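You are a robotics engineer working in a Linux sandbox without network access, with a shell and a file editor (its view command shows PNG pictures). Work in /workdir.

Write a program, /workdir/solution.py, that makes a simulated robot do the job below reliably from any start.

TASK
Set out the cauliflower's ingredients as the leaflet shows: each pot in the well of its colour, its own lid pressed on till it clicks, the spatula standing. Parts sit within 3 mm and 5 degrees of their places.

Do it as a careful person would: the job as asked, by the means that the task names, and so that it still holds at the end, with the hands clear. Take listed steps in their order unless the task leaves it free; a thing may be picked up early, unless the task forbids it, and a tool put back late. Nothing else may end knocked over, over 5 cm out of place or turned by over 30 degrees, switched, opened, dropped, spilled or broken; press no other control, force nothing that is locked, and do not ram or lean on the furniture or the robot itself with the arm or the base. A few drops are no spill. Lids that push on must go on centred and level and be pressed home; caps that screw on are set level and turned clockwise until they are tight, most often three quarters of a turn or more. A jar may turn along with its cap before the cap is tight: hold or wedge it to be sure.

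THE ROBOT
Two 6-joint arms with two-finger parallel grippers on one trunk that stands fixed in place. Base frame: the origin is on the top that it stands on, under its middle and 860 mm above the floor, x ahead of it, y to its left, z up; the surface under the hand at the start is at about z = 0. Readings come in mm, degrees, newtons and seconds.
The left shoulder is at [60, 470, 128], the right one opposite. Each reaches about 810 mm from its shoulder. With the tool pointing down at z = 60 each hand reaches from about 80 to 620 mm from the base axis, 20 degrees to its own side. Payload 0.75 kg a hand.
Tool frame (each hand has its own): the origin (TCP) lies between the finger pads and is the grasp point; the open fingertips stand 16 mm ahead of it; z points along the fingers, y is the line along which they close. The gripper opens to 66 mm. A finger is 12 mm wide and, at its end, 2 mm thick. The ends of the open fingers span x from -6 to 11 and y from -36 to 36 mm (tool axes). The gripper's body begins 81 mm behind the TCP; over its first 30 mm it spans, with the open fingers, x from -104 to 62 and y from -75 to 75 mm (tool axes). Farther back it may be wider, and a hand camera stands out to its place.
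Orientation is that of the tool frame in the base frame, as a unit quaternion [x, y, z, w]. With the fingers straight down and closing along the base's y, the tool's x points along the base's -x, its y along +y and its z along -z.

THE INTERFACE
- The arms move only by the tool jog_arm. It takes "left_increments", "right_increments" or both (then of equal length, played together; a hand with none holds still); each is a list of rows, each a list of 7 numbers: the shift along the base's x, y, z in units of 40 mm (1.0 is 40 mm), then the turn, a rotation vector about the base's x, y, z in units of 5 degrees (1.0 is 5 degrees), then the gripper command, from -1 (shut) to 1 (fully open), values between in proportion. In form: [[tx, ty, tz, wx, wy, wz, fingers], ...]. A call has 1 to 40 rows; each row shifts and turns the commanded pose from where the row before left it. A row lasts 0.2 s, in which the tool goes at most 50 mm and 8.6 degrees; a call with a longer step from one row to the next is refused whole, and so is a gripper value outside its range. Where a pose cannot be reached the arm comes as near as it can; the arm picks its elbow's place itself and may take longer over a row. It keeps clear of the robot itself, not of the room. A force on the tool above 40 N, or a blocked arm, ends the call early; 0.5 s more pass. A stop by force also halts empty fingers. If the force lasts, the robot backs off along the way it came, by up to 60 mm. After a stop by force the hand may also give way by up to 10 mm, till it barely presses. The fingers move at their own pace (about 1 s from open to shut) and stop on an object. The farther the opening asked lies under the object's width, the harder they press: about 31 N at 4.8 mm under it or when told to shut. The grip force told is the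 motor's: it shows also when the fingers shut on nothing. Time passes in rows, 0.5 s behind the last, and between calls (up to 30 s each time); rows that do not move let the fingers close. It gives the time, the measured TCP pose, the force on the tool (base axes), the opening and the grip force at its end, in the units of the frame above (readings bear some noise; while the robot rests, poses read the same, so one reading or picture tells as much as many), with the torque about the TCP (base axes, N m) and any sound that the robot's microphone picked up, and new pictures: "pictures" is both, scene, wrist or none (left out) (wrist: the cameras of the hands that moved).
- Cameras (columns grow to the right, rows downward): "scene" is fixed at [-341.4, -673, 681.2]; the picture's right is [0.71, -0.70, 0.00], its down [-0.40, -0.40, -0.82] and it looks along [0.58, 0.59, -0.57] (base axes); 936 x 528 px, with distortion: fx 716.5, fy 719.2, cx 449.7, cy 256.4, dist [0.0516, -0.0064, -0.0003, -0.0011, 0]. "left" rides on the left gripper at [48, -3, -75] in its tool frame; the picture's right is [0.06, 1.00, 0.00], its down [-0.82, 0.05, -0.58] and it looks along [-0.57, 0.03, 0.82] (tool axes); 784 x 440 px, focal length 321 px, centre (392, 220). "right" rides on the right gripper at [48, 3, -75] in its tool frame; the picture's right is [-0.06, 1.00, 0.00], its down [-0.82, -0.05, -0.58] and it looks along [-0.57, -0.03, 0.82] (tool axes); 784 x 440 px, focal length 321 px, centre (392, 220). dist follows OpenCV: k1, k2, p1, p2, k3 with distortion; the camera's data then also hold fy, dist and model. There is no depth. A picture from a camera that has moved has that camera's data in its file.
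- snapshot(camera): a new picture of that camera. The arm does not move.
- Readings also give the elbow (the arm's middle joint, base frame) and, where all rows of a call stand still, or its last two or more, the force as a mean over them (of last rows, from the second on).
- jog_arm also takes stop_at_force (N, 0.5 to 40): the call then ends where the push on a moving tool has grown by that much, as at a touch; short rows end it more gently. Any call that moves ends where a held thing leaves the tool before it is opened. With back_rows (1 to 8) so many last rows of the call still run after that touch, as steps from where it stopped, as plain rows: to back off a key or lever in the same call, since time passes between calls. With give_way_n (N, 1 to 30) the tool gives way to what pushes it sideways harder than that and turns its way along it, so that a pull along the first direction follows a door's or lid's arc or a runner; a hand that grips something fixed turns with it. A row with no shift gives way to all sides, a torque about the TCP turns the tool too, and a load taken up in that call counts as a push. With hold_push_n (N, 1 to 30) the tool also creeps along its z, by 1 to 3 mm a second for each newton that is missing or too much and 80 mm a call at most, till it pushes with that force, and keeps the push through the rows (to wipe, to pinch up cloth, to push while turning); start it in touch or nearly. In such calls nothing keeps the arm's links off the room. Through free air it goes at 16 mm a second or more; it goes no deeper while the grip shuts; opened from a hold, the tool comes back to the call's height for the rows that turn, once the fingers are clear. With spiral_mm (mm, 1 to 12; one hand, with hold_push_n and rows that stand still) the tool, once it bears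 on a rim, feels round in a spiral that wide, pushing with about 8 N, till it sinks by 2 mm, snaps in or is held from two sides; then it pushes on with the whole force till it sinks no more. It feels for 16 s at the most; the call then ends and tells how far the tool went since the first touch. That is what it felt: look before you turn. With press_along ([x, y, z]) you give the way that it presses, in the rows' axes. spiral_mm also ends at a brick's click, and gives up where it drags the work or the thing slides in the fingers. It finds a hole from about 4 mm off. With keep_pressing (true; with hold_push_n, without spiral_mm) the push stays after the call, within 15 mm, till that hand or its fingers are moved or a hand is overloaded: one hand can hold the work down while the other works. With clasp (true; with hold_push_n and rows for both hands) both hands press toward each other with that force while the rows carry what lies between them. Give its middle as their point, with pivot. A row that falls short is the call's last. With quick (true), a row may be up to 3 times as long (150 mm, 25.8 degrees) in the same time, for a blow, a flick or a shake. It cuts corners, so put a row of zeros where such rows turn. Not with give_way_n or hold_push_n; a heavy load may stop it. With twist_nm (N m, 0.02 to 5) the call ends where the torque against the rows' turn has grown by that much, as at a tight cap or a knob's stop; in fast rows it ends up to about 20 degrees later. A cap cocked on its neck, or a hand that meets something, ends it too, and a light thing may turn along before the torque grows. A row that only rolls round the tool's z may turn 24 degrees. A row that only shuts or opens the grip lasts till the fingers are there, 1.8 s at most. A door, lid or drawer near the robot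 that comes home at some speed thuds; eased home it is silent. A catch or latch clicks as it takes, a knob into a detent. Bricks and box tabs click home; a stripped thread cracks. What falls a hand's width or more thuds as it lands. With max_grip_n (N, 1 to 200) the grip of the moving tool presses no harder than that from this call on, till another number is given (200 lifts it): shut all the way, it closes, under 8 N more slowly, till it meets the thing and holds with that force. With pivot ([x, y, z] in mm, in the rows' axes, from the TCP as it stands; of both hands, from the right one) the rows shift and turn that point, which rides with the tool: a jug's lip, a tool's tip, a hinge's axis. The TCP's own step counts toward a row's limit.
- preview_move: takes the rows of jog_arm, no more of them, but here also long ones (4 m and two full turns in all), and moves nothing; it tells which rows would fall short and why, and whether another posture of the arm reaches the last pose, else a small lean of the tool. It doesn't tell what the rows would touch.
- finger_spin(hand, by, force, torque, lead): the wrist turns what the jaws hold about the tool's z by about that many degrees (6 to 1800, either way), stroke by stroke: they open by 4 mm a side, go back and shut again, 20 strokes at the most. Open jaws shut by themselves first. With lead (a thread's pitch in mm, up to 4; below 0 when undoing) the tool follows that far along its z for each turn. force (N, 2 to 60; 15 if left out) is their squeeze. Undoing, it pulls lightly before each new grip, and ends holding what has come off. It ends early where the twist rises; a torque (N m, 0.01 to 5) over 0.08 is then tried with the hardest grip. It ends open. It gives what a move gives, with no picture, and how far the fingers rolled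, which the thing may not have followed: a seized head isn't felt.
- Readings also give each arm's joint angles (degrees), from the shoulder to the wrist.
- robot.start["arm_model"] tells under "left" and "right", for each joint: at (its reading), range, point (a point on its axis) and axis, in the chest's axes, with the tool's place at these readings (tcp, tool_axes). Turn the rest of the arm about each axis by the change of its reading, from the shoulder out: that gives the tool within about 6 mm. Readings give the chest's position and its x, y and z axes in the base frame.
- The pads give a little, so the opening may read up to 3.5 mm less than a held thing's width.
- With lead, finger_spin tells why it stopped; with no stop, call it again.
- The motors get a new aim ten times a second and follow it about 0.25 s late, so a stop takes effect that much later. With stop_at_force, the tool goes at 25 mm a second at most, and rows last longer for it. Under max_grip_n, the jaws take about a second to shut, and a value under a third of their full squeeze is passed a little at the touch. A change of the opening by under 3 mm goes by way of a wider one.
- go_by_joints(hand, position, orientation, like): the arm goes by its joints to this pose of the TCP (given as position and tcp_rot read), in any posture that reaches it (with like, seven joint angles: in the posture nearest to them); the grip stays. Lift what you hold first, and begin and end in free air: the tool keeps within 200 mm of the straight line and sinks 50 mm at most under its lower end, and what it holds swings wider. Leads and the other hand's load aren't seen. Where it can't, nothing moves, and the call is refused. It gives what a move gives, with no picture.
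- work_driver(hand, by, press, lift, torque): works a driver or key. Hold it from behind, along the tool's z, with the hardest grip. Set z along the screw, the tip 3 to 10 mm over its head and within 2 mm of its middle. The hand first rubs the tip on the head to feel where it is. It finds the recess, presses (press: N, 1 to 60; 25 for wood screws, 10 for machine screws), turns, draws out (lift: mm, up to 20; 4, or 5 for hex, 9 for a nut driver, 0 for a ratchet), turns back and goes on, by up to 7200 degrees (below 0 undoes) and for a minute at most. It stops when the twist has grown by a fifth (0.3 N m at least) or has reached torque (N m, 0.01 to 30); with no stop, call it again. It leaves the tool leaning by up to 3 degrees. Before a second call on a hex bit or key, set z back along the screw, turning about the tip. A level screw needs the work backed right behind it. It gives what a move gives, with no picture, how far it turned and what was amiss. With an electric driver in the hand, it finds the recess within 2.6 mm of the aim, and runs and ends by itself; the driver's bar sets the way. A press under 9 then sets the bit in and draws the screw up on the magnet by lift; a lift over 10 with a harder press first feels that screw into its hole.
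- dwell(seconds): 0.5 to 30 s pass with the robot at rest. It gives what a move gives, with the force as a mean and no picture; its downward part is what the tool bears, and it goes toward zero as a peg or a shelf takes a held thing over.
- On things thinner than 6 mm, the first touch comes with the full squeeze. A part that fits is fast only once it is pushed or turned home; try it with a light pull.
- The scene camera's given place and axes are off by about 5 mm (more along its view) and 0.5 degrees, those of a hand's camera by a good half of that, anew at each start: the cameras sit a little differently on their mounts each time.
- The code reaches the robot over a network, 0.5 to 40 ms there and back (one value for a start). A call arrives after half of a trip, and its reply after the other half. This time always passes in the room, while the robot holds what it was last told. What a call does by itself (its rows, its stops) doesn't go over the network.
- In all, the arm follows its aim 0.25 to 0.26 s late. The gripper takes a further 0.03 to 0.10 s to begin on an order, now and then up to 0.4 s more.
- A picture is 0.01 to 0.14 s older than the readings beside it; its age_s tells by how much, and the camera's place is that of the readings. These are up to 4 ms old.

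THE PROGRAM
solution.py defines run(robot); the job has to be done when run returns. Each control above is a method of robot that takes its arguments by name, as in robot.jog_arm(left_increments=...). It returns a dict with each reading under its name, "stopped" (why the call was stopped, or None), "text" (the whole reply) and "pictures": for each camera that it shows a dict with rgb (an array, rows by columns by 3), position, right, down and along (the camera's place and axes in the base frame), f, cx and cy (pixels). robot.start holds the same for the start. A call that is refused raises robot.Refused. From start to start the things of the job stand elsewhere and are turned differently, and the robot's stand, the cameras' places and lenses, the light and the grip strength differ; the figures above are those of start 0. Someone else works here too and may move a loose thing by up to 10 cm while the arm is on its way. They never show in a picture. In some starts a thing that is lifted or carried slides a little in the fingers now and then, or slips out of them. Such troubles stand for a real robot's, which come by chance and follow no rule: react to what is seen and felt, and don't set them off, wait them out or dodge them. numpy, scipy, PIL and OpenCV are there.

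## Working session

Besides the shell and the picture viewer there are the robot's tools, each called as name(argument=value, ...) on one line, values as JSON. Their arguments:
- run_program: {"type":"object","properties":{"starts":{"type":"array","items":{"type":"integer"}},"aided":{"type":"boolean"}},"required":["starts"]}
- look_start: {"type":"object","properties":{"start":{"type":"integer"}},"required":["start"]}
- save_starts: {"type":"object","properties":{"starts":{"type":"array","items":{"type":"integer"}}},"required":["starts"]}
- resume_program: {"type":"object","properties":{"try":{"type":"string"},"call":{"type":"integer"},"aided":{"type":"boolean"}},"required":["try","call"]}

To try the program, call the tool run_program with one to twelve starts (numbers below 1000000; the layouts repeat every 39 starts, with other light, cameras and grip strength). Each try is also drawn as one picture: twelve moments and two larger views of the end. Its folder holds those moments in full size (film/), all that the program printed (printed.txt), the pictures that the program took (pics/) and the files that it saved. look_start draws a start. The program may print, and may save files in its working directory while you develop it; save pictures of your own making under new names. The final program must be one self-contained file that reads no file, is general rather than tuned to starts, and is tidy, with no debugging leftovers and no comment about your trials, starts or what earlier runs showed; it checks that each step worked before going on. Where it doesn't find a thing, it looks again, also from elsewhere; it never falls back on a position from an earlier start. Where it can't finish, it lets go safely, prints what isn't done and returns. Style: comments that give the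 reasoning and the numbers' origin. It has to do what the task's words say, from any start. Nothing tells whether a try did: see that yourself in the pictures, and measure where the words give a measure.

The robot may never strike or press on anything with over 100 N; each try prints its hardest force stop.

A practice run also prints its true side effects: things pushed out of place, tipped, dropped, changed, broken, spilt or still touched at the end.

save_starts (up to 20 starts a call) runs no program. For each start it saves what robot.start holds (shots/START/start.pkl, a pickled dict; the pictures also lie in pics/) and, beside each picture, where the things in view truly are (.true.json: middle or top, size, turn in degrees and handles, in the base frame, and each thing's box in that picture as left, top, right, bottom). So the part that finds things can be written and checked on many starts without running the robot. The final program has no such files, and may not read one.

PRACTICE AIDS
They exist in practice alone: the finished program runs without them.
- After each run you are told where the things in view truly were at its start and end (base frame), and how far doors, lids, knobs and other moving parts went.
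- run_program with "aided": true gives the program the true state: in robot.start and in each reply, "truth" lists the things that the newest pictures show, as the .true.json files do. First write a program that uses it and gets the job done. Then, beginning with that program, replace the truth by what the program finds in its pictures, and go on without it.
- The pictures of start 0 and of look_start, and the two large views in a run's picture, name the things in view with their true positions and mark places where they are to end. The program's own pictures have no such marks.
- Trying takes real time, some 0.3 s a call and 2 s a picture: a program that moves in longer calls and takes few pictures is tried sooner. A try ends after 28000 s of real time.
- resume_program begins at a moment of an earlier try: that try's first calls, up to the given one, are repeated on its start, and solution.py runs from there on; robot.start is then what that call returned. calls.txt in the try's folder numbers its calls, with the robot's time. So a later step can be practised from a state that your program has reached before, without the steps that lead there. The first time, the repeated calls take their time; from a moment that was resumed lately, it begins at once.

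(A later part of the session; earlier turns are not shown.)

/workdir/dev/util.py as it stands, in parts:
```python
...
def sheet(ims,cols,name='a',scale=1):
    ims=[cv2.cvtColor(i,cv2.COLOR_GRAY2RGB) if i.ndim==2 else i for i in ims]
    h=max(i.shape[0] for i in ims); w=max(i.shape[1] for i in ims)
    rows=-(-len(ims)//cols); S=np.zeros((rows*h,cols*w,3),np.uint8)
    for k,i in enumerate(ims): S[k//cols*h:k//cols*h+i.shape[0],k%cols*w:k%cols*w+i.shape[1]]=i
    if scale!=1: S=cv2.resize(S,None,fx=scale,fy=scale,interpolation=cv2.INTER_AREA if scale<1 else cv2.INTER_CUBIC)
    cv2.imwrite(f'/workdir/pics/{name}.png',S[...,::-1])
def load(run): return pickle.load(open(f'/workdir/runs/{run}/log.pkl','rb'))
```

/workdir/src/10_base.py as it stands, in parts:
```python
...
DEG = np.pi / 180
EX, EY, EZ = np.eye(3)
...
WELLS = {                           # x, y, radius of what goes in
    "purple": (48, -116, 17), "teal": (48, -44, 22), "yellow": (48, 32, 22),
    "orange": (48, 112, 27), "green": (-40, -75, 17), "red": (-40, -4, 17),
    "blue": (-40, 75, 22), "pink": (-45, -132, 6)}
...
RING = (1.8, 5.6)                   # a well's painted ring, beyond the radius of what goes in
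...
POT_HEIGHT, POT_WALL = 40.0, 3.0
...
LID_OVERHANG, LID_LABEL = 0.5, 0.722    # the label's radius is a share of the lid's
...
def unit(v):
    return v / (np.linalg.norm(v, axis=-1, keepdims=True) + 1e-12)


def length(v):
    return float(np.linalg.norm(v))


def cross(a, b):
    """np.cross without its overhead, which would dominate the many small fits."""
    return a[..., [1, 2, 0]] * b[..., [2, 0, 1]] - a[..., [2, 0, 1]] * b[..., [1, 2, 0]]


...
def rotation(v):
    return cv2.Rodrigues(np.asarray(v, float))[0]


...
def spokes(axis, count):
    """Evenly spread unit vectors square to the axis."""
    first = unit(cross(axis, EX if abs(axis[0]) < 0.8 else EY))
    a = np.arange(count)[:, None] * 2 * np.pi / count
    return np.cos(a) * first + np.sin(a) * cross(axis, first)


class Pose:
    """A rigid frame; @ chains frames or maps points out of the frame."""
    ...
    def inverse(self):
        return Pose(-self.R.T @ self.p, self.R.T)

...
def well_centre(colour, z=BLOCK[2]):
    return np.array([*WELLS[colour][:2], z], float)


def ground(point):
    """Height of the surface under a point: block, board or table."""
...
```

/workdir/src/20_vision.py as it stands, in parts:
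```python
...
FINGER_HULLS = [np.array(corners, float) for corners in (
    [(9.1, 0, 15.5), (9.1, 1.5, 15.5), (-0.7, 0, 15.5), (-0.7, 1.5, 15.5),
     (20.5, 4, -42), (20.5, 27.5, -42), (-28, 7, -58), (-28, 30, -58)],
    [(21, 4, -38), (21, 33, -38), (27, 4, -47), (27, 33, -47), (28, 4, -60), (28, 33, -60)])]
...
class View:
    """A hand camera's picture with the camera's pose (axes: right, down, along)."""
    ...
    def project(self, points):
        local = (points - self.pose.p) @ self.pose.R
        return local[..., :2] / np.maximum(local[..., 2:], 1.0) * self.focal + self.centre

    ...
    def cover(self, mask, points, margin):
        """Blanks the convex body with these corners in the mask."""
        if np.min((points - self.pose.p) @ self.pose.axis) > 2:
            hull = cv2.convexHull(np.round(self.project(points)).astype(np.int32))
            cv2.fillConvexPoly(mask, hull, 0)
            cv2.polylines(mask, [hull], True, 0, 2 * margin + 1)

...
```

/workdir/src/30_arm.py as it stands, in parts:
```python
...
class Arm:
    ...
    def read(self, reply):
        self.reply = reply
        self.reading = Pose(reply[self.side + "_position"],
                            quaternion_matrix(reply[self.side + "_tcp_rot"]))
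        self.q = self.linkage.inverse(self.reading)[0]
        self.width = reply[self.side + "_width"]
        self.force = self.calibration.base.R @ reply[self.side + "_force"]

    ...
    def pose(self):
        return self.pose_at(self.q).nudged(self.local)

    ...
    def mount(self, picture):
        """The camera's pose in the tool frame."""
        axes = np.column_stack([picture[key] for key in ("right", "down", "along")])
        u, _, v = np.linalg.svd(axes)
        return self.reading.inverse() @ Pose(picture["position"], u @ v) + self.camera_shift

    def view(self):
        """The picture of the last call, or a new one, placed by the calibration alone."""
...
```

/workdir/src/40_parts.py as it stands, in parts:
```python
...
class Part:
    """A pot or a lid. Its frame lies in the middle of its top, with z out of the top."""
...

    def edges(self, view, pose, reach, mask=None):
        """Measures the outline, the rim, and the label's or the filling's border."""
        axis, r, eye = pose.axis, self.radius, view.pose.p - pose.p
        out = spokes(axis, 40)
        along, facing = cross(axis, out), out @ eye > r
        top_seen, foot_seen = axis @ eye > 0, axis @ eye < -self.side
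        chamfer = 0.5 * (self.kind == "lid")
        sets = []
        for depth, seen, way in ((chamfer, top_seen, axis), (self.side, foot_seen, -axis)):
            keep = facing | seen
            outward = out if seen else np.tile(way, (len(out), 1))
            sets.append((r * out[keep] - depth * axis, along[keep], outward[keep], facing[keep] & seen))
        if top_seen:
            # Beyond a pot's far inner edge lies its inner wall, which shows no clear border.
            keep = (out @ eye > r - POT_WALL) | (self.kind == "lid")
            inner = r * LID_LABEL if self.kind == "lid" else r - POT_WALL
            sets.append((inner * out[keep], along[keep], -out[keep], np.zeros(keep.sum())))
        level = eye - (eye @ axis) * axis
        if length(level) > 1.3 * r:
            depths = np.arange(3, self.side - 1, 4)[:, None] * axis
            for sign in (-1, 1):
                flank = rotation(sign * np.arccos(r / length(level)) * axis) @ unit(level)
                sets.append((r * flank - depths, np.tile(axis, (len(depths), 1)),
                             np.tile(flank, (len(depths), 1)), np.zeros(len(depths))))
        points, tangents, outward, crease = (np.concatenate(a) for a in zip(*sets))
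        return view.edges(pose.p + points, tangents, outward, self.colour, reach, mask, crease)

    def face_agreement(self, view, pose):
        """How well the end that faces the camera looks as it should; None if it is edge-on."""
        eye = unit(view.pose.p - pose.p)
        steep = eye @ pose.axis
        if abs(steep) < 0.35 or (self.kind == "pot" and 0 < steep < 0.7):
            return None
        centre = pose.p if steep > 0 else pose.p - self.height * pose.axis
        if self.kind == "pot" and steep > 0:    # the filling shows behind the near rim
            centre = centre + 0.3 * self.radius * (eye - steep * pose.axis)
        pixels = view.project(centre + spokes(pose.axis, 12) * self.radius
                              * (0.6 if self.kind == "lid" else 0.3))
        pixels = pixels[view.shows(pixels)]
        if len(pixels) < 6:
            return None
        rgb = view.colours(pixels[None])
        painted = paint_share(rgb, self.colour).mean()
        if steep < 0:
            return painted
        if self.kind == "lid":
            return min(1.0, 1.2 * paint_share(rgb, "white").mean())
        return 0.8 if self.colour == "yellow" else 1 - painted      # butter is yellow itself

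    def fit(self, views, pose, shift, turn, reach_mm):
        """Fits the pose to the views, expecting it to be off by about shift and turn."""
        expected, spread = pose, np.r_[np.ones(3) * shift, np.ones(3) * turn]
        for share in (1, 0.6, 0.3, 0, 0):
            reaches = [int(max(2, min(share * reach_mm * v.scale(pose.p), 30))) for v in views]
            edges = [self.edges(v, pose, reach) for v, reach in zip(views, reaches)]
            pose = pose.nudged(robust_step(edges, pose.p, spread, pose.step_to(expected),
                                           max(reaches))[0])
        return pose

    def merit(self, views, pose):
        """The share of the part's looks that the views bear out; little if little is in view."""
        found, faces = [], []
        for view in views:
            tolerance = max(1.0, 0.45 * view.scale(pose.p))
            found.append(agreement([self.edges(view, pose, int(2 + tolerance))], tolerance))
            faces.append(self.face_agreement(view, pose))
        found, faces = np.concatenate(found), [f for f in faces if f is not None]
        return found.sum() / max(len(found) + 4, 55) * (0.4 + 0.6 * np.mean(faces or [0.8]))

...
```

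```bash
cd /workdir && cat src/60_job.py src/90_run.py dev/dbg.py dev/util.py build.sh
```

```text
# --------------------------------------------------------------------------------------- job


def hand_pose(position, heading, pitch=0.0):
    """A tool pose that faces along a heading; a positive pitch points the fingers ahead."""
    return Pose(position, about_z(heading) @ about_y(-pitch) @ DOWN)


class Job:
    def __init__(self, robot):
        self.robot = robot
        self.calibration = Calibration()
        self.arms = [Arm(robot, side, self.calibration) for side in ("left", "right")]
        self.pots = {colour: Part("pot", colour) for colour in COLOURS}
        self.lids = {colour: Part("lid", colour) for colour in COLOURS}
        self.parts = [*self.pots.values(), *self.lids.values()]
        self.grip = None        # the hold on the part that is being carried
        self.working = None     # the arm that is out over the table

    # ---- getting about

    def room(self, *without):
        return Room(self.calibration, self.parts, without + ((self.grip.part,) if self.grip else ()))

    def load_points(self, arm):
        points = hand_points(arm.width if self.grip else max(arm.width, arm.opening))
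        if self.grip and self.grip.arm is arm:
            points = np.vstack([points, with_margin(self.grip.held @ self.grip.part.shape, 1)])
        return points

    def parking(self, arm):
        """High up and straight ahead of the arm's own shoulder, out of the other's way."""
        shoulder = arm.linkage.shoulder
        return self.calibration.base @ hand_pose([shoulder[0] + 220, 0.9 * shoulder[1], 330], 0)

    def moved(self, stopped):
        if stopped:
            raise Trouble(f"the move was stopped: {stopped}")

    def travel(self, arm, end, picture=True):
        if self.working not in (None, arm):
            other = self.working
            self.travel(other, self.parking(other), picture=False)
        self.working = arm
        arm.local = np.zeros(6)
        path = self.room().route(arm, end, self.load_points(arm), 22 if self.grip else 34)
        self.moved(arm.follow(path, rest=2 if picture else 0, picture=picture))

    def approach(self, arm, goal, picture=True):
        """Comes down on a pose, so that every joint ends on the same side of its friction."""
        aside = about_z(arm.bearing(goal.p)) @ np.array([0, 0.008 * length(goal.p - arm.shoulder), 10])
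        path = arm.line(arm.pose, goal + aside, 12) + [goal + aside, goal + 5 * EZ, goal]
        self.moved(arm.follow(path, rest=2, picture=picture))
        note("approach", arm.pose.step_to(goal) / [1, 1, 1, DEG, DEG, DEG])  #dbg

    def look(self, arm):
        """The hand camera's view, its pose made exact on whatever rings it shows."""
        view = arm.view()
        hidden = [p.pose @ p.shape for p in self.parts if p.pose is not None
                  and not (self.grip and p is self.grip.part)]
        if self.grip:
            hidden.append(arm.pose_at(arm.q) @ self.grip.held @ self.grip.part.shape)
        view.pose, information, count = fit_rings(view, 1.5 * MODEL_SCATTER, hidden, (6, 3, 2))
        if count > 2.5:
            self.calibration.add(arm, view.mount, view.pose, information)
        arm.local = arm.pose_at(arm.q).step_to(view.pose @ view.mount.inverse())
        keep_view(self, arm, view, count)  #dbg
        return view

    # ---- calibration

    def sight_block(self, arm):
        """Takes a picture with an arm that is not calibrated yet, and learns from the rings."""
        calibration, view = self.calibration, arm.view()
        first = not any(s[0] is arm for s in calibration.sightings)
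        seen = find_block(view)
        if seen is None and first:
            return None
        if not calibration.sightings:
            turn = seen.R @ view.pose.R.T
            yaw = about_z(np.arctan2(turn[1, 0], turn[0, 0]))
            calibration.base = Pose((seen.p - yaw @ view.pose.p) * [1, 1, 0], yaw)
        view.pose = seen or view.pose
        view.pose, information, count = fit_rings(view, [6] * 3 + [2 * DEG] * 3, reaches=(14, 8, 4, 2, 2))
        keep_view(self, arm, view, count)  #dbg
        if count < 3:
            return None
        calibration.add(arm, view.mount, view.pose, information, rounds=3)
        return view

    def find_station(self, arm):
        """Looks for the block from high up, where nothing can be in the way."""
        side = np.sign(arm.linkage.shoulder[1])
        for x, y, heading, pitch in ((230, 130, 0, -8), (190, 200, -25, 0), (300, 100, 0, -8),
                                     (200, 100, -45, 0), (260, 280, 0, -10), (170, 140, 0, -12)):
            end = self.calibration.base @ hand_pose([x, side * y, 290], side * heading * DEG, pitch * DEG)
            self.moved(arm.follow(arm.arc(arm.pose, end, 34), rest=2, picture=True))
            view = self.sight_block(arm)
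            if view:
                return view
        raise Trouble("the block is not to be seen")

    def calibrate(self, arm):
        """Finds the arm's errors, its camera's colour cast, and its fingers in the picture."""
        self.working = arm
        views, side = [self.find_station(arm)], np.sign(arm.linkage.shoulder[1])
        # Postures that differ in every joint: x, y, z, heading, pitch.
        for x, y, z, heading, pitch in ((-60, 20, 215, -25, 14), (-25, 120, 190, -80, 10),
                                        (-10, 60, 170, 15, 0), (-110, 40, 140, -20, 28),
                                        (-70, 130, 130, -50, 0), (0, 90, 230, -10, -8),
                                        (-90, 90, 200, -40, 12), (-40, 150, 220, -60, 8)):
            end = hand_pose([x, side * y, z], side * heading * DEG, pitch * DEG)
            for _ in range(12):
                if arm.ease(end) < 2 * DEG:
                    end = end + 15 * unit((arm.shoulder - end.p) * [1, 1, 0])
            self.travel(arm, end)
            views.append(self.sight_block(arm))
            if sum(v is not None for v in views) == 6:
                break
        views = [v for v in views if v]
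        if len(views) < 4:
            raise Trouble("too few sights of the block to calibrate on")
        arm.balance[:] = np.exp(np.median([c for c in map(colour_cast, views) if c is not None], 0))
        # In the mean of the pictures the fingers stay sharp and the background evens out.
        picture = dict(rgb=np.mean([v.rgb for v in views], 0), f=views[0].focal,
                       cx=views[0].centre[0], cy=views[0].centre[1])
        mount = views[-1].mount
        place = fit_fingers(View(picture, mount, arm.balance), arm.width)
        if place is None:
            raise Trouble("the fingers are not to be made out")
        arm.camera_shift = place - mount.p
        self.calibration.sightings = [(a, q, m + arm.camera_shift * (a is arm), *rest)
                                      for a, q, m, *rest in self.calibration.sightings]
        self.calibration.solve(3)
        note("calibrated", arm.side, len(views), arm.camera_shift, arm.balance, arm.figures[:8] / DEG)  #dbg
        return views

    # ---- finding things

    def overviews(self, arm):
        """High poses from which the arm's camera covers its side of the table."""
        side = np.sign(arm.linkage.shoulder[1])
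        poses = [hand_pose([x, side * y, z], side * heading * DEG, pitch * DEG) for x, y, z, heading, pitch in (
            (-110, 260, 290, 0, -14), (60, 310, 300, 0, -8), (50, 150, 270, 0, 0),
            (-130, 110, 270, -20, -12), (-20, 230, 290, -90, -5), (-20, 330, 290, 30, -5),
            (90, 230, 300, -60, 0), (-150, 330, 290, 0, -22))]
        for k, pose in enumerate(poses):
            for _ in range(15):
                if arm.ease(poses[k]) < 2 * DEG:
                    poses[k] = poses[k] + 15 * unit((arm.shoulder - pose.p) * [1, 1, 0]) + -4 * EZ
        return [pose for pose in poses if arm.ease(pose) > 0]

    def register(self, views, colours=COLOURS):
        """Notes where the views show loose parts of these colours. Gives those that they show."""
        seen = []
        for colour in colours:
            if not (self.pots[colour].placed and self.lids[colour].placed):
                for part, (merit, pose) in detect(self.parts, colour, views).items():
                    note("found", part.name, merit, part.middle(pose), pose.axis)  #dbg
                    if merit > 0.55 or part.pose is None:
                        part.pose = pose
                        part.sightings = [v for v in views if part.in_sight(v) > 0.7][-3:]
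                        seen.append(part)
        return seen

    def survey(self):
        """Calibrates each arm and has it look over its side."""
        for arm in self.arms:
            high = arm.pose + EZ * max(0, 300 - arm.pose.p[2])
            self.moved(arm.follow(arm.line(arm.pose, high, 34) + arm.arc(high, self.parking(arm), 34), rest=0))
        views = []
        for arm in self.arms:
            self.calibrate(arm)
            for pose in self.overviews(arm)[:4]:
                self.travel(arm, pose)
                views.append(self.look(arm))
            self.travel(arm, self.parking(arm), picture=False)
            self.working = None
        self.register(views)

    def search(self, part):
        """Looks over the whole table for a part, on the side where it was last seen first."""
        last = part.pose.p if part.pose is not None else EY * (300 if part.kind == "pot" else -300)
        part.pose = None
        for arm in sorted(self.arms, key=lambda a: length(a.shoulder - last)):
            views = []
            for pose in sorted(self.overviews(arm), key=lambda p: length(p.p - last)):
                self.travel(arm, pose)
                views = views[-2:] + [self.look(arm)]
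                if part in self.register(views, [part.colour]):
                    return
        raise Trouble(f"the {part.name} is not to be found")

    def viewpoint(self, point, swing=0.0, arms=None):
        """An arm and a clear pose from which its camera sees a point from near, between the fingers."""
        room, points, best = self.room(), hand_points(FULL_OPENING), (np.inf, None, None)
        for arm in arms or self.arms:
            for turn in np.array([0, 30, -30, 60, -60, 90, -90]) * DEG:
                for pitch in np.array([0, 15, 30, -12]) * DEG:
                    for distance in (175, 215, 270):
                        cost = (abs(turn - swing) + 1.5 * abs(pitch) + (distance - 175) / 100
                                + length(point - arm.shoulder) / 400 + 0.3 * (arm is not self.working))
                        if cost >= best[0]:
                            continue
                        hand = hand_pose(point, arm.bearing(point) + turn, pitch)
                        # The point lies on the camera's ray that passes just beyond the fingertips.
                        hand = hand + hand.R @ (distance * unit(np.array([0.42, 0, -0.9])) - [48, 0, -75])
                        if arm.ease(hand) > 2 * DEG and room.clearance(hand, points) > 8:
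                            best = (cost, arm, hand)
        if best[1] is None:
            raise Trouble("no arm can get a look at that place")
        return best[1:]

    def look_at(self, point, swing=0.0):
        arm, hand = self.viewpoint(point, swing)
        arm.opening = FULL_OPENING
        self.travel(arm, hand)
        return self.look(arm)

    def locate(self, part):
        """Brings the part's pose up to date from near, wherever it has got to."""
        swings = iter(np.array([0, 60, -60, 30, -30, 0]) * DEG)
        for swing in swings:
            if part.pose is None:
                self.search(part)
            view = self.look_at(part.middle(), swing)
            refit = part.fit([view], part.pose, 4, 0.1, 4)
            if part.merit([view], refit) > 0.6 and length(refit.p - part.pose.p) < 8:
                views = part.sightings[-3:] + [view]
            else:
                views = [view]
            merit, pose = detect(self.parts, part.colour, views).get(part, (0, None))
            if merit < 0.5 and len(views) > 1:
                merit, pose = part.merit(views, refit), refit
            note("locate", part.name, merit, len(views), pose and (part.middle(pose), pose.axis))  #dbg
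            if merit < 0.45:
                part.pose, part.sightings = None, []
                continue
            part.pose, part.sightings = pose, views
            self.keep_track(view, part)
            # A part that does not stand flat is seen from two sides before it is believed.
            if merit > 0.6 and (pose.axis[2] > 0.999 or (swing and len(views) > 1)):
                return
        if part.pose is None:
            raise Trouble(f"the {part.name} cannot be made out")

    def keep_track(self, view, but):
        """Notices other loose parts that are no longer where they were."""
        gone = {p.colour for p in self.parts
                if p is not but and not p.placed and p.pose is not None and p.in_sight(view) > 0.9
                and length(p.pose.p - but.pose.p) < 160
                and p.merit([view], p.fit([view], p.pose, 3, 0.05, 3)) < 0.35}
        self.register([view], gone - {but.colour})

    # ---- carrying

    def pick(self, grip, hand):
        arm, part = grip.arm, grip.part

        def at_part():
            """The planned hold, turned and shifted with what is now known of the part."""
            axis = (hand @ grip.held).axis
            return Pose(part.pose.p, turn_onto(axis, part.pose.axis) @ (hand @ grip.held).R) @ grip.held.inverse()

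        room, points = self.room(part), hand_points(FULL_OPENING)
        back = -unit(hand.axis - 0.5 * EZ)
        height = next((h for h in (45, 35, 28) if arm.ease(hand + h * back) > 0
                       and room.clearance(hand + h * back, points) > 3), 22)
        arm.opening = grip.opening
        self.travel(arm, hand + height * back)
        view = self.look(arm)
        views = part.sightings[-2:] + [view]
        flat = part.pose.axis[2] > 0.999
        pose = part.fit(views, part.pose, np.array([3, 3, 0.4 if flat else 3]), 1e-3 if flat else 0.06, 3)
        if flat:
            pose = part.fit([view], pose, np.array([2, 2, 0.1]), 1e-3, 1)
        merit = part.merit([view], pose)
        note("hover", part.name, merit, pose.p - part.pose.p, pose.axis)  #dbg
        if merit < 0.4:
            raise Trouble(f"the {part.name} is no longer where it was")
        part.pose = pose
        hand = at_part()
        self.moved(arm.follow(arm.line(arm.pose, hand + 20 * back, 14) + [hand + 20 * back], rest=1))
        self.moved(arm.follow(arm.line(arm.pose, hand, 8), rest=1, free=False))
        miss = arm.pose.step_to(hand)
        note("at grasp", miss / [1, 1, 1, DEG, DEG, DEG], arm.force)  #dbg
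        if length(miss[:3]) > 4:
            self.moved(arm.follow(arm.line(arm.pose, hand + height * back, 12)))
            raise Trouble(f"the fingers did not get down round the {part.name}")
        if length(miss[:3]) > 1.2:
            self.moved(arm.follow([hand], rest=0))
            self.moved(arm.follow([hand], rest=1))
            note("at grasp", arm.pose.step_to(hand) / [1, 1, 1, DEG, DEG, DEG], arm.force)  #dbg
        self.set_fingers(arm, 0.0)
        note("gripped", arm.width, arm.reply[arm.side + "_gripper_force"], arm.pose.step_to(hand)[:3])  #dbg
        if not -5 < arm.width - 2 * part.radius < 2:
            self.let_go(arm, grip.opening, back)
            raise Trouble(f"the fingers did not close on the {part.name}")
        grip.held = arm.pose.inverse() @ part.pose
        self.grip = grip

    def set_fingers(self, arm, opening):
        arm.opening = opening
        self.moved(arm.send([arm.aim] * 3))

    def let_go(self, arm, opening, back=EZ, picture=False):
        self.set_fingers(arm, opening)
        self.grip = None
        clear = arm.pose + 30 * back
        self.moved(arm.follow(arm.line(arm.pose, clear, 10), rest=2 * picture, picture=picture))

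    def measure_hold(self, view, shift=4.0, turn=0.2):
        """Measures how the part sits in the fingers now."""
        grip = self.grip
        hand = view.pose @ view.mount.inverse()
        pose = grip.part.fit([view], hand @ grip.held, shift, turn, 1.2 * shift)
        merit = grip.part.merit([view], pose)
        held = hand.inverse() @ pose
        note("hold", merit, held.p, held.axis, "moved", held.p - grip.held.p, angle(held.axis, grip.held.axis) / DEG, grip.arm.width)  #dbg
        if merit > 0.35:
            grip.held = held
        return merit > 0.35

    def hand_for(self, pose, like):
        """The tool pose that brings the held part to a pose, turned about its axis as in like."""
        now = like @ self.grip.held
        return Pose(pose.p, turn_onto(now.axis, pose.axis) @ now.R) @ self.grip.held.inverse()

    def align(self, pose, like, tolerance, refresh=None):
        """Brings the held part to a pose in free air, judging its foot by the camera."""
        arm, foot = self.grip.arm, -self.grip.part.height * EZ
        for _ in range(5):
            self.approach(arm, self.hand_for(pose, like))
            self.measure_hold(self.look(arm), 2.0, 0.1)
            now = arm.pose @ self.grip.held
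            miss = pose @ foot - now @ foot
            note("align", miss, angle(now.axis, pose.axis) / DEG, arm.local[:3])  #dbg
            if length(miss[:2]) < tolerance and angle(now.axis, pose.axis) < 2 * DEG:
                return

    def fit_in(self, like):
        """Lowers the held part into its place."""
        grip, arm, part = self.grip, self.grip.arm, self.grip.part
        depth = BLOCK[2] - WELL_FLOOR if part.kind == "pot" else LID_HEIGHT - LID_DISC
        home = part.home
        self.travel(arm, self.hand_for(home + (depth + 28) * EZ, like))
        view = self.look(arm)
        self.measure_hold(view)
        if part.kind == "lid":
            pot = self.pots[part.colour]
            view.cover(view.clear, arm.pose @ grip.held @ part.shape, 3)
            pose = pot.fit([view], pot.pose, np.array([0.7, 0.7, 0.3]), 0.005, 1.5)
            note("pot under lid", pot.merit([view], pose), pose.p - pot.home.p, pot.pose.p - pot.home.p)  #dbg
            home = home + (pose.p - pot.home.p) * [1, 1, 0]
        self.align(home + (depth + 4) * EZ, like, 0.5)
        start = arm.pose
        for k in range(1, 10 if part.kind == "pot" else 16):  #exp
            self.moved(arm.follow([start + -k * 4 * EZ], rest=0, free=False))  #exp
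            now = arm.pose @ grip.held  #exp
            note("down", k * 4, now.p - home.p, now.axis[:2] / DEG, arm.force, arm.reply[arm.side + "_wrist_torque"], (arm.q - arm.aim_q) / DEG, [l for l in arm.heard.split("\n") if "click" in l or "sound" in l])  #exp
            if "click" in arm.heard: break  #exp
        self.measure_hold(self.look(arm), 2.0, 0.1)
        note("seated", (arm.pose @ grip.held).p - part.home.p)  #dbg
        self.moved(arm.follow([arm.pose + -1 * EZ], rest=1, free=False))
        self.let_go(arm, 2 * part.radius + 12, picture=True)
        view = self.look(arm)
        part.pose = part.fit([view], part.home, 1.5, 0.03, 2)
        note("placed", part.name, part.merit([view], part.pose), part.pose.p - part.home.p, part.pose.axis[:2] / DEG)  #dbg
        part.placed = True

    def put_down(self, pose, like):
        """Sets the held part down on a free spot."""
        arm, part = self.grip.arm, self.grip.part
        self.travel(arm, self.hand_for(pose + 20 * EZ, like))
        self.measure_hold(self.look(arm))
        hand = self.hand_for(pose, like)
        self.moved(arm.follow(arm.line(arm.pose, hand + 8 * EZ, 8), rest=1))
        self.moved(arm.follow(arm.line(arm.pose, hand + -3 * EZ, 4), rest=1, free=False))
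        note("put down", arm.pose.step_to(hand)[:3], arm.force)  #dbg
        part.pose, part.sightings = pose, []
        self.let_go(arm, self.grip.opening, -unit(hand.axis - 0.5 * EZ))

    def carry(self, part):
        """One carry: to the part's place if the hand can do that, else a stage on the way."""
        self.locate(part)
        grip, hand, end, spot = Planner(self.arms, self.room(part), part).plan()
        note("plan", part.name, grip.arm.side, grip.pitch / DEG, hand.p, hand.axis, end.p, end.axis, spot and spot.p)  #dbg
        self.pick(grip, hand)
        if spot is None:
            self.fit_in(end)
        else:
            self.put_down(spot, end)


def run(robot):
    job = Job(robot)
    job.survey()
    for part in [job.pots[c] for c in ("blue", "orange", "red")] + [job.lids[c] for c in ("blue", "red", "orange")]:
        for _ in range(3):
            if not part.placed:
                job.carry(part)
    job.look_at(np.array([85, -370, 110.]))
    job.look_at(np.array([85, -370, 110.]), 1.5)


import pickle, time, traceback
np.set_printoptions(precision=2, suppress=True, linewidth=400)
_LOG = open("notes.txt", "w"); _VIEWS = open("views.pkl", "wb"); _STATE = dict(calls=0, t=0, truth={})
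def _fmt(a):
    if isinstance(a, (float, np.floating)): return "%.2f" % a
    if isinstance(a, tuple): return " ".join(map(_fmt, a))
    return " ".join(str(a).split())
def note(*a):
    print("[%d %.0fs]" % (_STATE["calls"], _STATE["t"]), *map(_fmt, a), file=_LOG, flush=True)
def keep_view(job, arm, view, count):
    _STATE["job"] = job
    pickle.dump(dict(call=_STATE["calls"], side=arm.side, pose=(view.pose.p, view.pose.R), mount=(view.mount.p, view.mount.R), width=arm.width, balance=arm.balance.copy(), count=count,
        png=cv2.imencode(".png", arm.reply["pictures"][arm.side]["rgb"])[1], truth=arm.reply.get("truth"), base=(job.calibration.base.p, job.calibration.base.R),
        held=job.grip and (job.grip.part.name, job.grip.held.p, job.grip.held.R),
        parts={p.name: (p.pose.p, p.pose.R, p.placed) for p in job.parts if p.pose is not None}), _VIEWS); _VIEWS.flush()
class _Spy:
    def __init__(s, robot): s._r = robot; s.start = robot.start; s.Refused = robot.Refused
    def __getattr__(s, n):
        def f(*a, **k):
            r = getattr(s._r, n)(*a, **k); _STATE["calls"] += 1; _STATE["t"] = r.get("time", _STATE["t"])
            odd = [l for l in r["text"].split("\n") if not l.startswith(("time", "left_", "right_", "chest", "left joints", "right joints", "pictures", "truth"))]
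            if odd: note("  >>", n, odd)
            return r
        return f
_run = run
def run(robot):
    t = time.time(); c = time.process_time()
    try: _run(_Spy(robot))
    except Exception: note(traceback.format_exc()); print(traceback.format_exc()[-600:])
    note("end", "real %.0f cpu %.0f" % (time.time() - t, time.process_time() - c))
import cv2,numpy as np,pickle
np.set_printoptions(precision=2,suppress=True,linewidth=220)
def sheet(ims,cols,name='a',scale=1):
    ims=[cv2.cvtColor(i,cv2.COLOR_GRAY2RGB) if i.ndim==2 else i for i in ims]
    h=max(i.shape[0] for i in ims); w=max(i.shape[1] for i in ims)
    rows=-(-len(ims)//cols); S=np.zeros((rows*h,cols*w,3),np.uint8)
    for k,i in enumerate(ims): S[k//cols*h:k//cols*h+i.shape[0],k%cols*w:k%cols*w+i.shape[1]]=i
    if scale!=1: S=cv2.resize(S,None,fx=scale,fy=scale,interpolation=cv2.INTER_AREA if scale<1 else cv2.INTER_CUBIC)
    cv2.imwrite(f'/workdir/pics/{name}.png',S[...,::-1])
def load(run): return pickle.load(open(f'/workdir/runs/{run}/log.pkl','rb'))
#!/bin/bash
# build.sh: development build; build.sh final: strips the lines marked #dbg
cd /workdir
if [ "$1" = final ]; then cat src/*.py | grep -v '#dbg$' > solution.py; else cat src/*.py dev/dbg.py > solution.py; fi
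python3 -m py_compile solution.py && wc -l solution.py
```

```bash
cd /workdir && ls runs/006_start0 runs/006_start0/* | head -60; head -30 runs/006_start0/notes.txt; echo ------; tail -32 runs/006_start27/notes.txt; cat tab.py; python3 tab.py 0 1
```

```text
runs/006_start0/calls.txt
runs/006_start0/film.png
runs/006_start0/notes.txt
runs/006_start0/printed.txt
runs/006_start0/solution.py
runs/006_start0/views.pkl

runs/006_start0:
calls.txt
film
film.png
notes.txt
pics
printed.txt
solution.py
views.pkl

runs/006_start0/film:
00_0s.png
01_14s.png
02_22s.png
03_33s.png
04_39s.png
05_54s.png
06_60s.png
07_71s.png
08_84s.png
09_99s.png
10_105s.png
11_115s.png

runs/006_start0/pics:
000_left.json
000_left.png
000_right.json
000_right.png
000_scene.json
000_scene.png
003_left.json
003_left.png
005_left.json
005_left.png
006_left.json
006_left.png
008_left.json
008_left.png
009_left.json
009_left.png
011_left.json
011_left.png
012_left.json
012_left.png
014_left.json
014_left.png
015_left.json
015_left.png
017_left.json
017_left.png
020_right.json
020_right.png
[8 25s] calibrated left 6 [0.61 2.91 0.54] [0.92 1.01 1.07] [-0. 0.13 0.09 -2.77 -0.45 0.93 0.03 -0.07]
[19 60s] calibrated right 6 [ 0.18 2.57 -2.55] [1.01 0.99 1. ] [-0.67 -0.17 0.17 2.8 -1.76 0.48 0.11 -0.02]
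[24 75s] found purple pot 0.73 [107.83 351.54 32.07] [-0. -0. 1.]
[24 75s] found purple lid 0.84 [ 152.72 -147.29 7.25] [-0. 0. 1.]
[24 75s] found teal pot 0.81 [-152.68 350.96 20.03] [ 0. -0. 1.]
[24 75s] found teal lid 0.89 [ -63.93 -284.93 19.85] [-0. -0. 1.]
[24 75s] found yellow lid 0.82 [-155.98 -197.11 8. ] [ 0. -0. 1.]
[24 75s] found yellow pot 0.70 [148.97 199.94 26.04] [-0.4 -0.03 -0.92]
[24 75s] found orange pot 0.60 [ 55.88 203.81 31.86] [-0. 0. 1.]
[24 75s] found orange lid 0.83 [ -14.1 -210.16 19.95] [-0. 0. 1.]
[24 75s] found green pot 0.70 [-151.31 351.76 28.18] [-0.03 -0.25 0.97]
[24 75s] found green lid 0.89 [-122.01 -88.02 19.84] [-0. -0. 1.]
[24 75s] found red pot 0.58 [-80.75 325.96 31.76] [-0. -0. 1.]
[24 75s] found red lid 0.42 [-170.37 -313.31 9.63] [0.23 0.37 0.9 ]
[24 75s] found blue lid 0.91 [ 82.88 -297.02 19.85] [-0. -0. 1.]
[24 75s] found blue pot 0.84 [-11.62 221.57 22.17] [-0.35 0.03 0.94]
[25 84s] locate blue pot 0.49 1 [-17.81 210.24 26.09] [-0.09 0.52 0.85]
[26 88s] locate blue pot 0.63 1 [-22.07 223.28 31.72] [ 0. -0. 1.]
[26 88s] plan blue pot left 0.00 [-19.95 221.16 49.72] [-0. 0. -1.] [-38.5 72.4 68. ] [-0. 0. -1.] None
[27 91s] hover blue pot 0.64 [ 0.37 -0.36 -0.1 ] [0. 0. 1.]
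[29 94s] at grasp [-0.6 0.08 0.05 -0.17 -0.04 -0.11] [-0.2 0.2 1.1]
[30 96s] gripped 42.80 30.40 [0.72 0.27 1.08]
[31 99s] hold 0.54 [ 4.45 0.23 -7.42] [-0.09 -0.03 -1. ] moved [ 1.76 -0.48 -4.36] 5.42 42.80
[32 101s] approach [ 0.29 -0.67 1.59 0.06 -0.06 0.03]
[32 101s] hold 0.49 [ 5.39 0.5 -7.93] [-0.08 -0.02 -1. ] moved [ 0.94 0.27 -0.5 ] 0.44 42.80
[32 101s] align [ 0.76 -1.25 1.1 ] 0.52 [-0.13 -0.03 0.05]
[33 103s] approach [-1.9 -1.14 -2.29 -0.01 0.1 -0.19]
[33 103s] hold 0.39 [ 5.51 0.05 -8.49] [-0.09 -0.04 -1. ] moved [ 0.12 -0.45 -0.57] 0.92 42.80
[33 103s] align [-1.72 -1.76 -2.7 ] 0.96 [-0.12 0.07 -0.1 ]
[34 105s] approach [ 0.89 0.43 0.06 0.19 -0. 0.43]
------
[8 25s] calibrated left 6 [-4.76 0.39 -0.92] [0.89 1.02 1.12] [ 0. 0.41 -0.15 -1.28 -0.33 -0.96 -0.05 -0.08]
[19 61s] calibrated right 6 [-3.67 0.72 8.12] [0.91 1.01 1.09] [ 0.51 0.28 -0.05 -3.25 1.62 2.98 -0.1 0.07]
[24 76s] found purple lid 0.88 [ -66.79 -228.81 19.97] [-0. -0. 1.]
[24 76s] found purple pot 0.68 [170.55 220.09 16.5 ] [1. 0.03 0. ]
[24 76s] found teal lid 0.88 [ -93.61 -363.8 19.72] [ 0. -0. 1.]
[24 76s] found teal pot 0.66 [-107.64 376.96 31.84] [-0. -0. 1.]
[24 76s] found yellow pot 0.60 [ 76.99 368.09 31.63] [-0. -0. 1.]
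[24 76s] found orange pot 0.68 [164.12 286.9 19.88] [-0. 0. 1.]
[24 76s] found orange lid 0.80 [ 173.42 -314.84 7.79] [-0. 0. 1.]
[24 76s] found green lid 0.83 [-165.85 -173.95 8.02] [0. 0. 1.]
[24 76s] found green pot 0.57 [ 63.85 244.95 31.55] [-0. -0. 1.]
[24 76s] found red pot 0.66 [ -3.22 328.86 31.67] [ 0. -0. 1.]
[24 76s] found blue lid 0.91 [ 19.14 -289.9 19.78] [-0. -0. 1.]
[24 76s] found blue pot 0.80 [-110.94 259.11 31.7 ] [-0. -0. 1.]
[25 85s] locate blue pot 0.75 3 [-110.85 259.01 31.79] [-0. -0. 1.]
[25 85s] plan blue pot left 0.00 [-109.71 256.24 49.79] [ 0. 0. -1.] [-38.5 72.4 68. ] [-0. 0. -1.] None
[26 87s] hover blue pot 0.70 [ 0.02 0.01 -0.2 ] [-0. 0. 1.]
[28 90s] at grasp [ 0.12 -1.11 0.34 -0.09 0.03 0.28] [0.2 0.2 0.8]
[29 92s] gripped 43.00 32.20 [ 0.73 -0.95 0.96]
[30 94s] >> jog_arm ['stopped in row 9 (left hand): the held thing left the tool; the commanded pose is now the measured one']
[30 94s] Traceback (most recent call last): File "solution.py", line 1508, in run try: _run(_Spy(robot)) ~~~~^^^^^^^^^^^^^ File "solution.py", line 1476, in run job.carry(part) ~~~~~~~~~^^^^^^ File "solution.py", line 1465, in carry self.fit_in(end) ~~~~~~~~~~~^^^^^ File "solution.py", line 1421, in fit_in self.travel(arm, self.hand_for(home + (depth + 28) * EZ, like)) ~~~~~~~~~~~^^^^^^^^^^^^^^^^^^^^^^^^^^^^^^^^^^^^^^^^^^^^^^^^^^^^ File "solution.py", line 1122, in travel self.moved(arm.follow(path, rest=2 if picture else 0, picture=picture)) ~~~~~~~~~~^^^^^^^^^^^^^^^^^^^^^^^^^^^^^^^^^^^^^^^^^^^^^^^^^^^^^^^^^^^^^ File "solution.py", line 1113, in moved raise Trouble(f"the move was stopped: {stopped}") <run_path>.Trouble: the move was stopped: stopped in row 9 (left hand): the held thing left the tool; the commanded pose is now the measured one
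[30 94s] end real 210 cpu 9
import json,glob,pickle,sys
import numpy as np
def things(s):
    T={}
    for c in ('scene','left','right'):
        for t in json.load(open(f'shots/{s}/pics/000_{c}.true.json'))['things']:
            T.setdefault(t['name'],t)
    return T
if __name__=='__main__':
  for s in range(int(sys.argv[1]),int(sys.argv[2])):
    T=things(s); d=pickle.load(open(f'shots/{s}/start.pkl','rb'))
    print('==',s,'cam',d['pictures']['scene']['position'],d['pictures']['scene']['f'],d['pictures']['scene']['rgb'].shape,'L',d['left_position'],'R',d['right_position'], d['pictures']['left']['f'])
    out=[]
    for n,t in T.items():
        w=n.split()
        out.append(f"{w[0][:3]}{w[-1][:3]}({t['centre'][0]:.0f},{t['centre'][1]:.0f},{t['centre'][2]:.0f}"+(f" T{t['tilt']} y{t['yaw']:.0f}" if t['tilt'] or w[-1] in('block','spatula') else '')+')')
    print(' '.join(out))
== 0 cam [-341.4 -673.   681.2] 716.5 (528, 936, 3) L [293.8, 198.0, 302.6] R [396.6, -471.4, 295.2] 321.1
orapot(326,204,32) yelpot(419,200,26 T22 y125) teapot(117,351,20) purpot(378,352,32) blupot(248,223,32) redpot(189,326,32) grepot(105,207,17 T90 y87) pinspa(355,-370,75 T0 y-90) oralid(256,-210,20) yellid(114,-197,8) tealid(206,-285,20) purlid(423,-147,8) blulid(353,-297,20) redlid(101,-311,8) grelid(148,-88,20) smabow(375,-535,39)
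```

```bash
cd /workdir && cat > dev/vw.py <<'EOF'
import sys,pickle,glob,cv2,numpy as np
sys.path.insert(0,'/workdir/dev')
from util import *
exec(''.join(open(f).read() for f in sorted(glob.glob('/workdir/src/*.py'))).replace('#dbg',''))
def note(*a): pass
def views(run):
    out=[]; f=open(f'/workdir/runs/{run}/views.pkl','rb')
    while True:
        try: out.append(pickle.load(f))
        except EOFError: return out
def mk(d):
    rgb=cv2.imdecode(d['png'],1)
    v=View(dict(rgb=rgb,f=321.1,cx=392,cy=220),Pose(*d['pose']),d['balance']); v.mount=Pose(*d['mount']); v.raw=rgb
    v.hand=v.pose@v.mount.inverse()
    for side in (-1,1):
        for hull in FINGER_HULLS: v.cover(v.clear,v.hand@((hull+[0,d['width']/2,0])*[1,side,1]),4)
    return v
def part(name):
    c,k=name.split(); return Spatula() if k=='spatula' else Part(k,c)
def draw(v,p,pose,im,col=(255,255,255),s=1):
    for r,z in ((p.radius,0),(p.radius,-p.side)):
        for q in v.project(pose@(spokes(EZ,48)*r+z*EZ)): cv2.circle(im,tuple(np.round((q+.5)*s-.5).astype(int).tolist()),1,col,-1)
def rings(v,im,s=1):
    for c in WELLS:
        for q in v.project(well_centre(c)+(WELLS[c][2]+RING[1])*spokes(EZ,32)): cv2.circle(im,tuple(np.round((q+.5)*s-.5).astype(int).tolist()),1,(0,0,0),-1)
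def show(run,calls,cols=2,scale=1,crop=None,overlay=True):
    ims=[]
    for d in views(run):
        if d['call'] in calls:
            v=mk(d); im=v.raw.copy()
            if overlay:
                rings(v,im)
                for n,(p,R,pl) in d['parts'].items():
                    if not(d['held'] and d['held'][0]==n): draw(v,part(n),Pose(p,R),im,(255,0,255))
                if d['held']: draw(v,part(d['held'][0]),v.hand@Pose(*d['held'][1:]),im)
            if crop: im=im[crop[1]:crop[3],crop[0]:crop[2]].copy()
            cv2.putText(im,str(d['call']),(4,16),0,.55,(255,255,0),2); ims.append(im)
    sheet(ims,cols,'a',scale)
if __name__=='__main__':
    a=sys.argv; show(a[1],[int(x) for x in a[2].split(',')],int(a[3]) if len(a)>3 else 2,float(a[4]) if len(a)>4 else 1,overlay='raw' not in a)
EOF
python3 dev/vw.py 006_start0 25,26,27,31,33,36 2 1
```

```text
(no output)
```

View /workdir/pics/a.png

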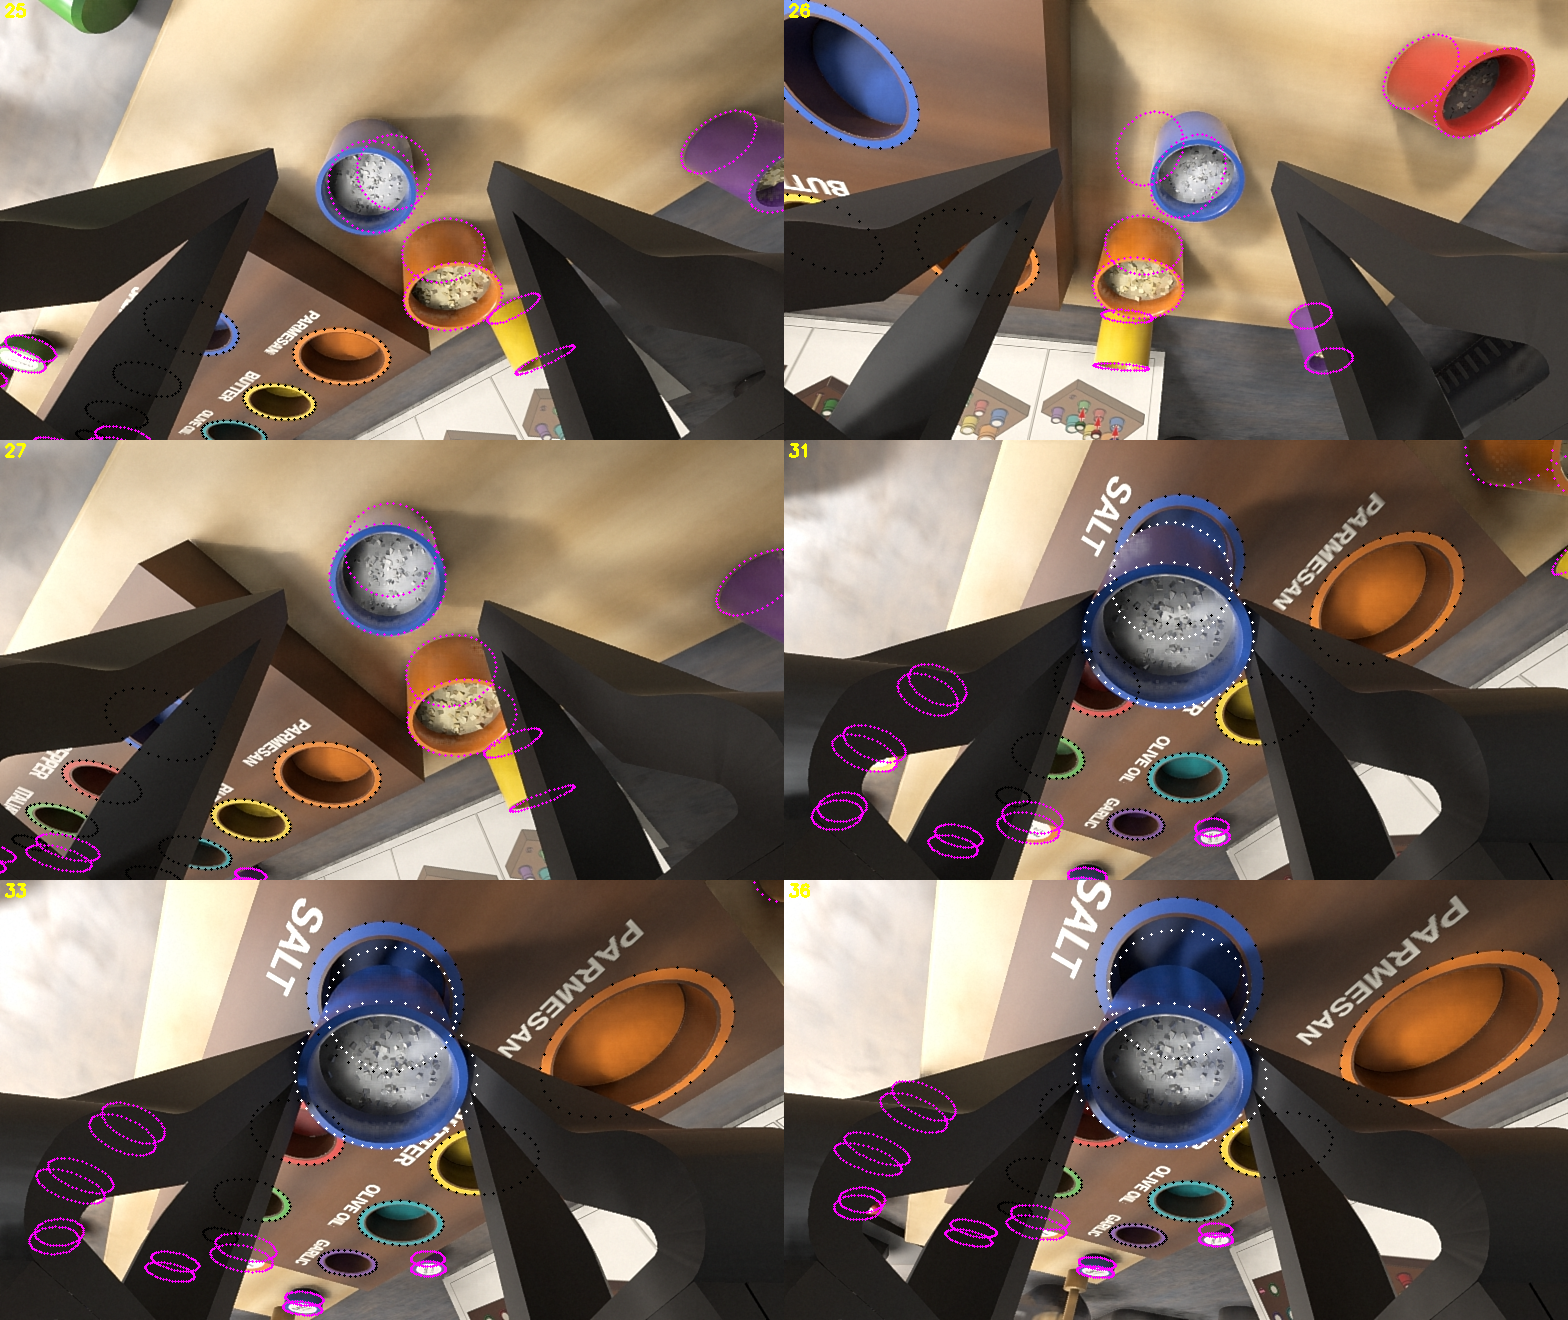

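```bash
cd /workdir && python3 - <<'EOF'
import re
s=open('src/40_parts.py').read()
old=s[s.index('    def edges(self, view, pose, reach, mask=None):'):s.index('    def face_agreement')]
new='''    def edges(self, view, pose, reach, top_only=False):
        """Measures the outline, the rim, and the label's or the filling's border.

        Over a well or a pot of the same paint, only the top's edges can be told from the ground.
        """
        axis, r, eye = pose.axis, self.radius, view.pose.p - pose.p
        out = spokes(axis, 64 if top_only else 40)
        along, facing = cross(axis, out), out @ eye > r
        top_seen, foot_seen = axis @ eye > 0, axis @ eye < -self.side
        chamfer = 0.5 * (self.kind == "lid")
        sets = []
        for depth, seen, way in [(chamfer, top_seen, axis)] + [(self.side, foot_seen, -axis)] * (not top_only):
            keep = ~facing if top_only else facing | seen
            outward = out if seen else np.tile(way, (len(out), 1))
            sets.append((r * out[keep] - depth * axis, along[keep], outward[keep], facing[keep] & seen))
        if top_seen:
            # Beyond a pot's far inner edge lies its inner wall, which shows no clear border.
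            keep = (out @ eye > r - POT_WALL) | (self.kind == "lid")
            inner = r * LID_LABEL if self.kind == "lid" else r - POT_WALL
            sets.append((inner * out[keep], along[keep], -out[keep], np.zeros(keep.sum())))
        level = eye - (eye @ axis) * axis
        if length(level) > 1.3 * r and not top_only:
            depths = np.arange(3, self.side - 1, 4)[:, None] * axis
            for sign in (-1, 1):
                flank = rotation(sign * np.arccos(r / length(level)) * axis) @ unit(level)
                sets.append((r * flank - depths, np.tile(axis, (len(depths), 1)),
                             np.tile(flank, (len(depths), 1)), np.zeros(len(depths))))
        points, tangents, outward, crease = (np.concatenate(a) for a in zip(*sets))
        return view.edges(pose.p + points, tangents, outward, self.colour, reach, None, crease)

'''
s=s.replace(old,new)
s=s.replace("def fit(self, views, pose, shift, turn, reach_mm):","def fit(self, views, pose, shift, turn, reach_mm, top_only=False):").replace("[self.edges(v, pose, reach) for v","[self.edges(v, pose, reach, top_only) for v")
s=s.replace("def merit(self, views, pose):","def merit(self, views, pose, top_only=False):").replace("int(2 + tolerance))]","int(2 + tolerance), top_only)]")
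open('src/40_parts.py','w').write(s)
EOF
cat > dev/t4.py <<'EOF'
from vw import *
V=[d for d in views('006_start0') if d['held']]
h0=Pose(*V[0]['held'][1:]); p=part(V[0]['held'][0]); print(h0.p,h0.axis); ims=[]
for d in V:
    v=mk(d); f=p.fit([v],v.hand@h0,4,.2,5,True); h=v.hand.inverse()@f
    e=p.edges(v,f,3,True)
    print(d['call'],h.p,h.axis[:2]/DEG,'foot',h@(-40*EZ),round(p.merit([v],f,True),2),len(e[0]),np.round(np.sqrt(np.average(e[2]**2,weights=e[3])),2))
    S=4; im=cv2.resize(v.raw,None,fx=S,fy=S,interpolation=cv2.INTER_CUBIC)
    for q,o,w in zip(v.project(e[0]),e[2],e[3]): cv2.circle(im,tuple(np.round((q+.5)*S-.5).astype(int).tolist()),2,(255,255,0) if w>.5 and abs(o)<1 else (255,0,0),-1)
    ims.append(im[S*60:S*290,S*280:S*490])
sheet([ims[0],ims[-1]],2,'a',.9)
EOF
cd dev && python3 t4.py
```

```text
[ 2.69  0.71 -3.07] [ 0. -0. -1.]
31 [ 3.71  0.24 -4.89] [ 0.25 -0.75] foot [ 3.53  0.76 35.11] 0.76 43 0.49
32 [ 3.5   0.16 -3.79] [ 1.4  -0.08] foot [ 2.52  0.21 36.2 ] 0.78 44 0.48
33 [ 3.52 -0.18 -4.06] [ 1.09 -0.21] foot [ 2.75 -0.03 35.93] 0.76 43 0.45
34 [ 4.   -0.24 -4.18] [ 0.62 -0.21] foot [ 3.57 -0.09 35.82] 0.77 43 0.41
35 [ 3.76  0.05 -3.98] [ 0.82 -0.14] foot [ 3.18  0.15 36.02] 0.8 44 0.33
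36 [ 3.68 -0.18 -4.62] [ 0.54 -0.28] foot [ 3.31  0.02 35.38] 0.77 43 0.38
```

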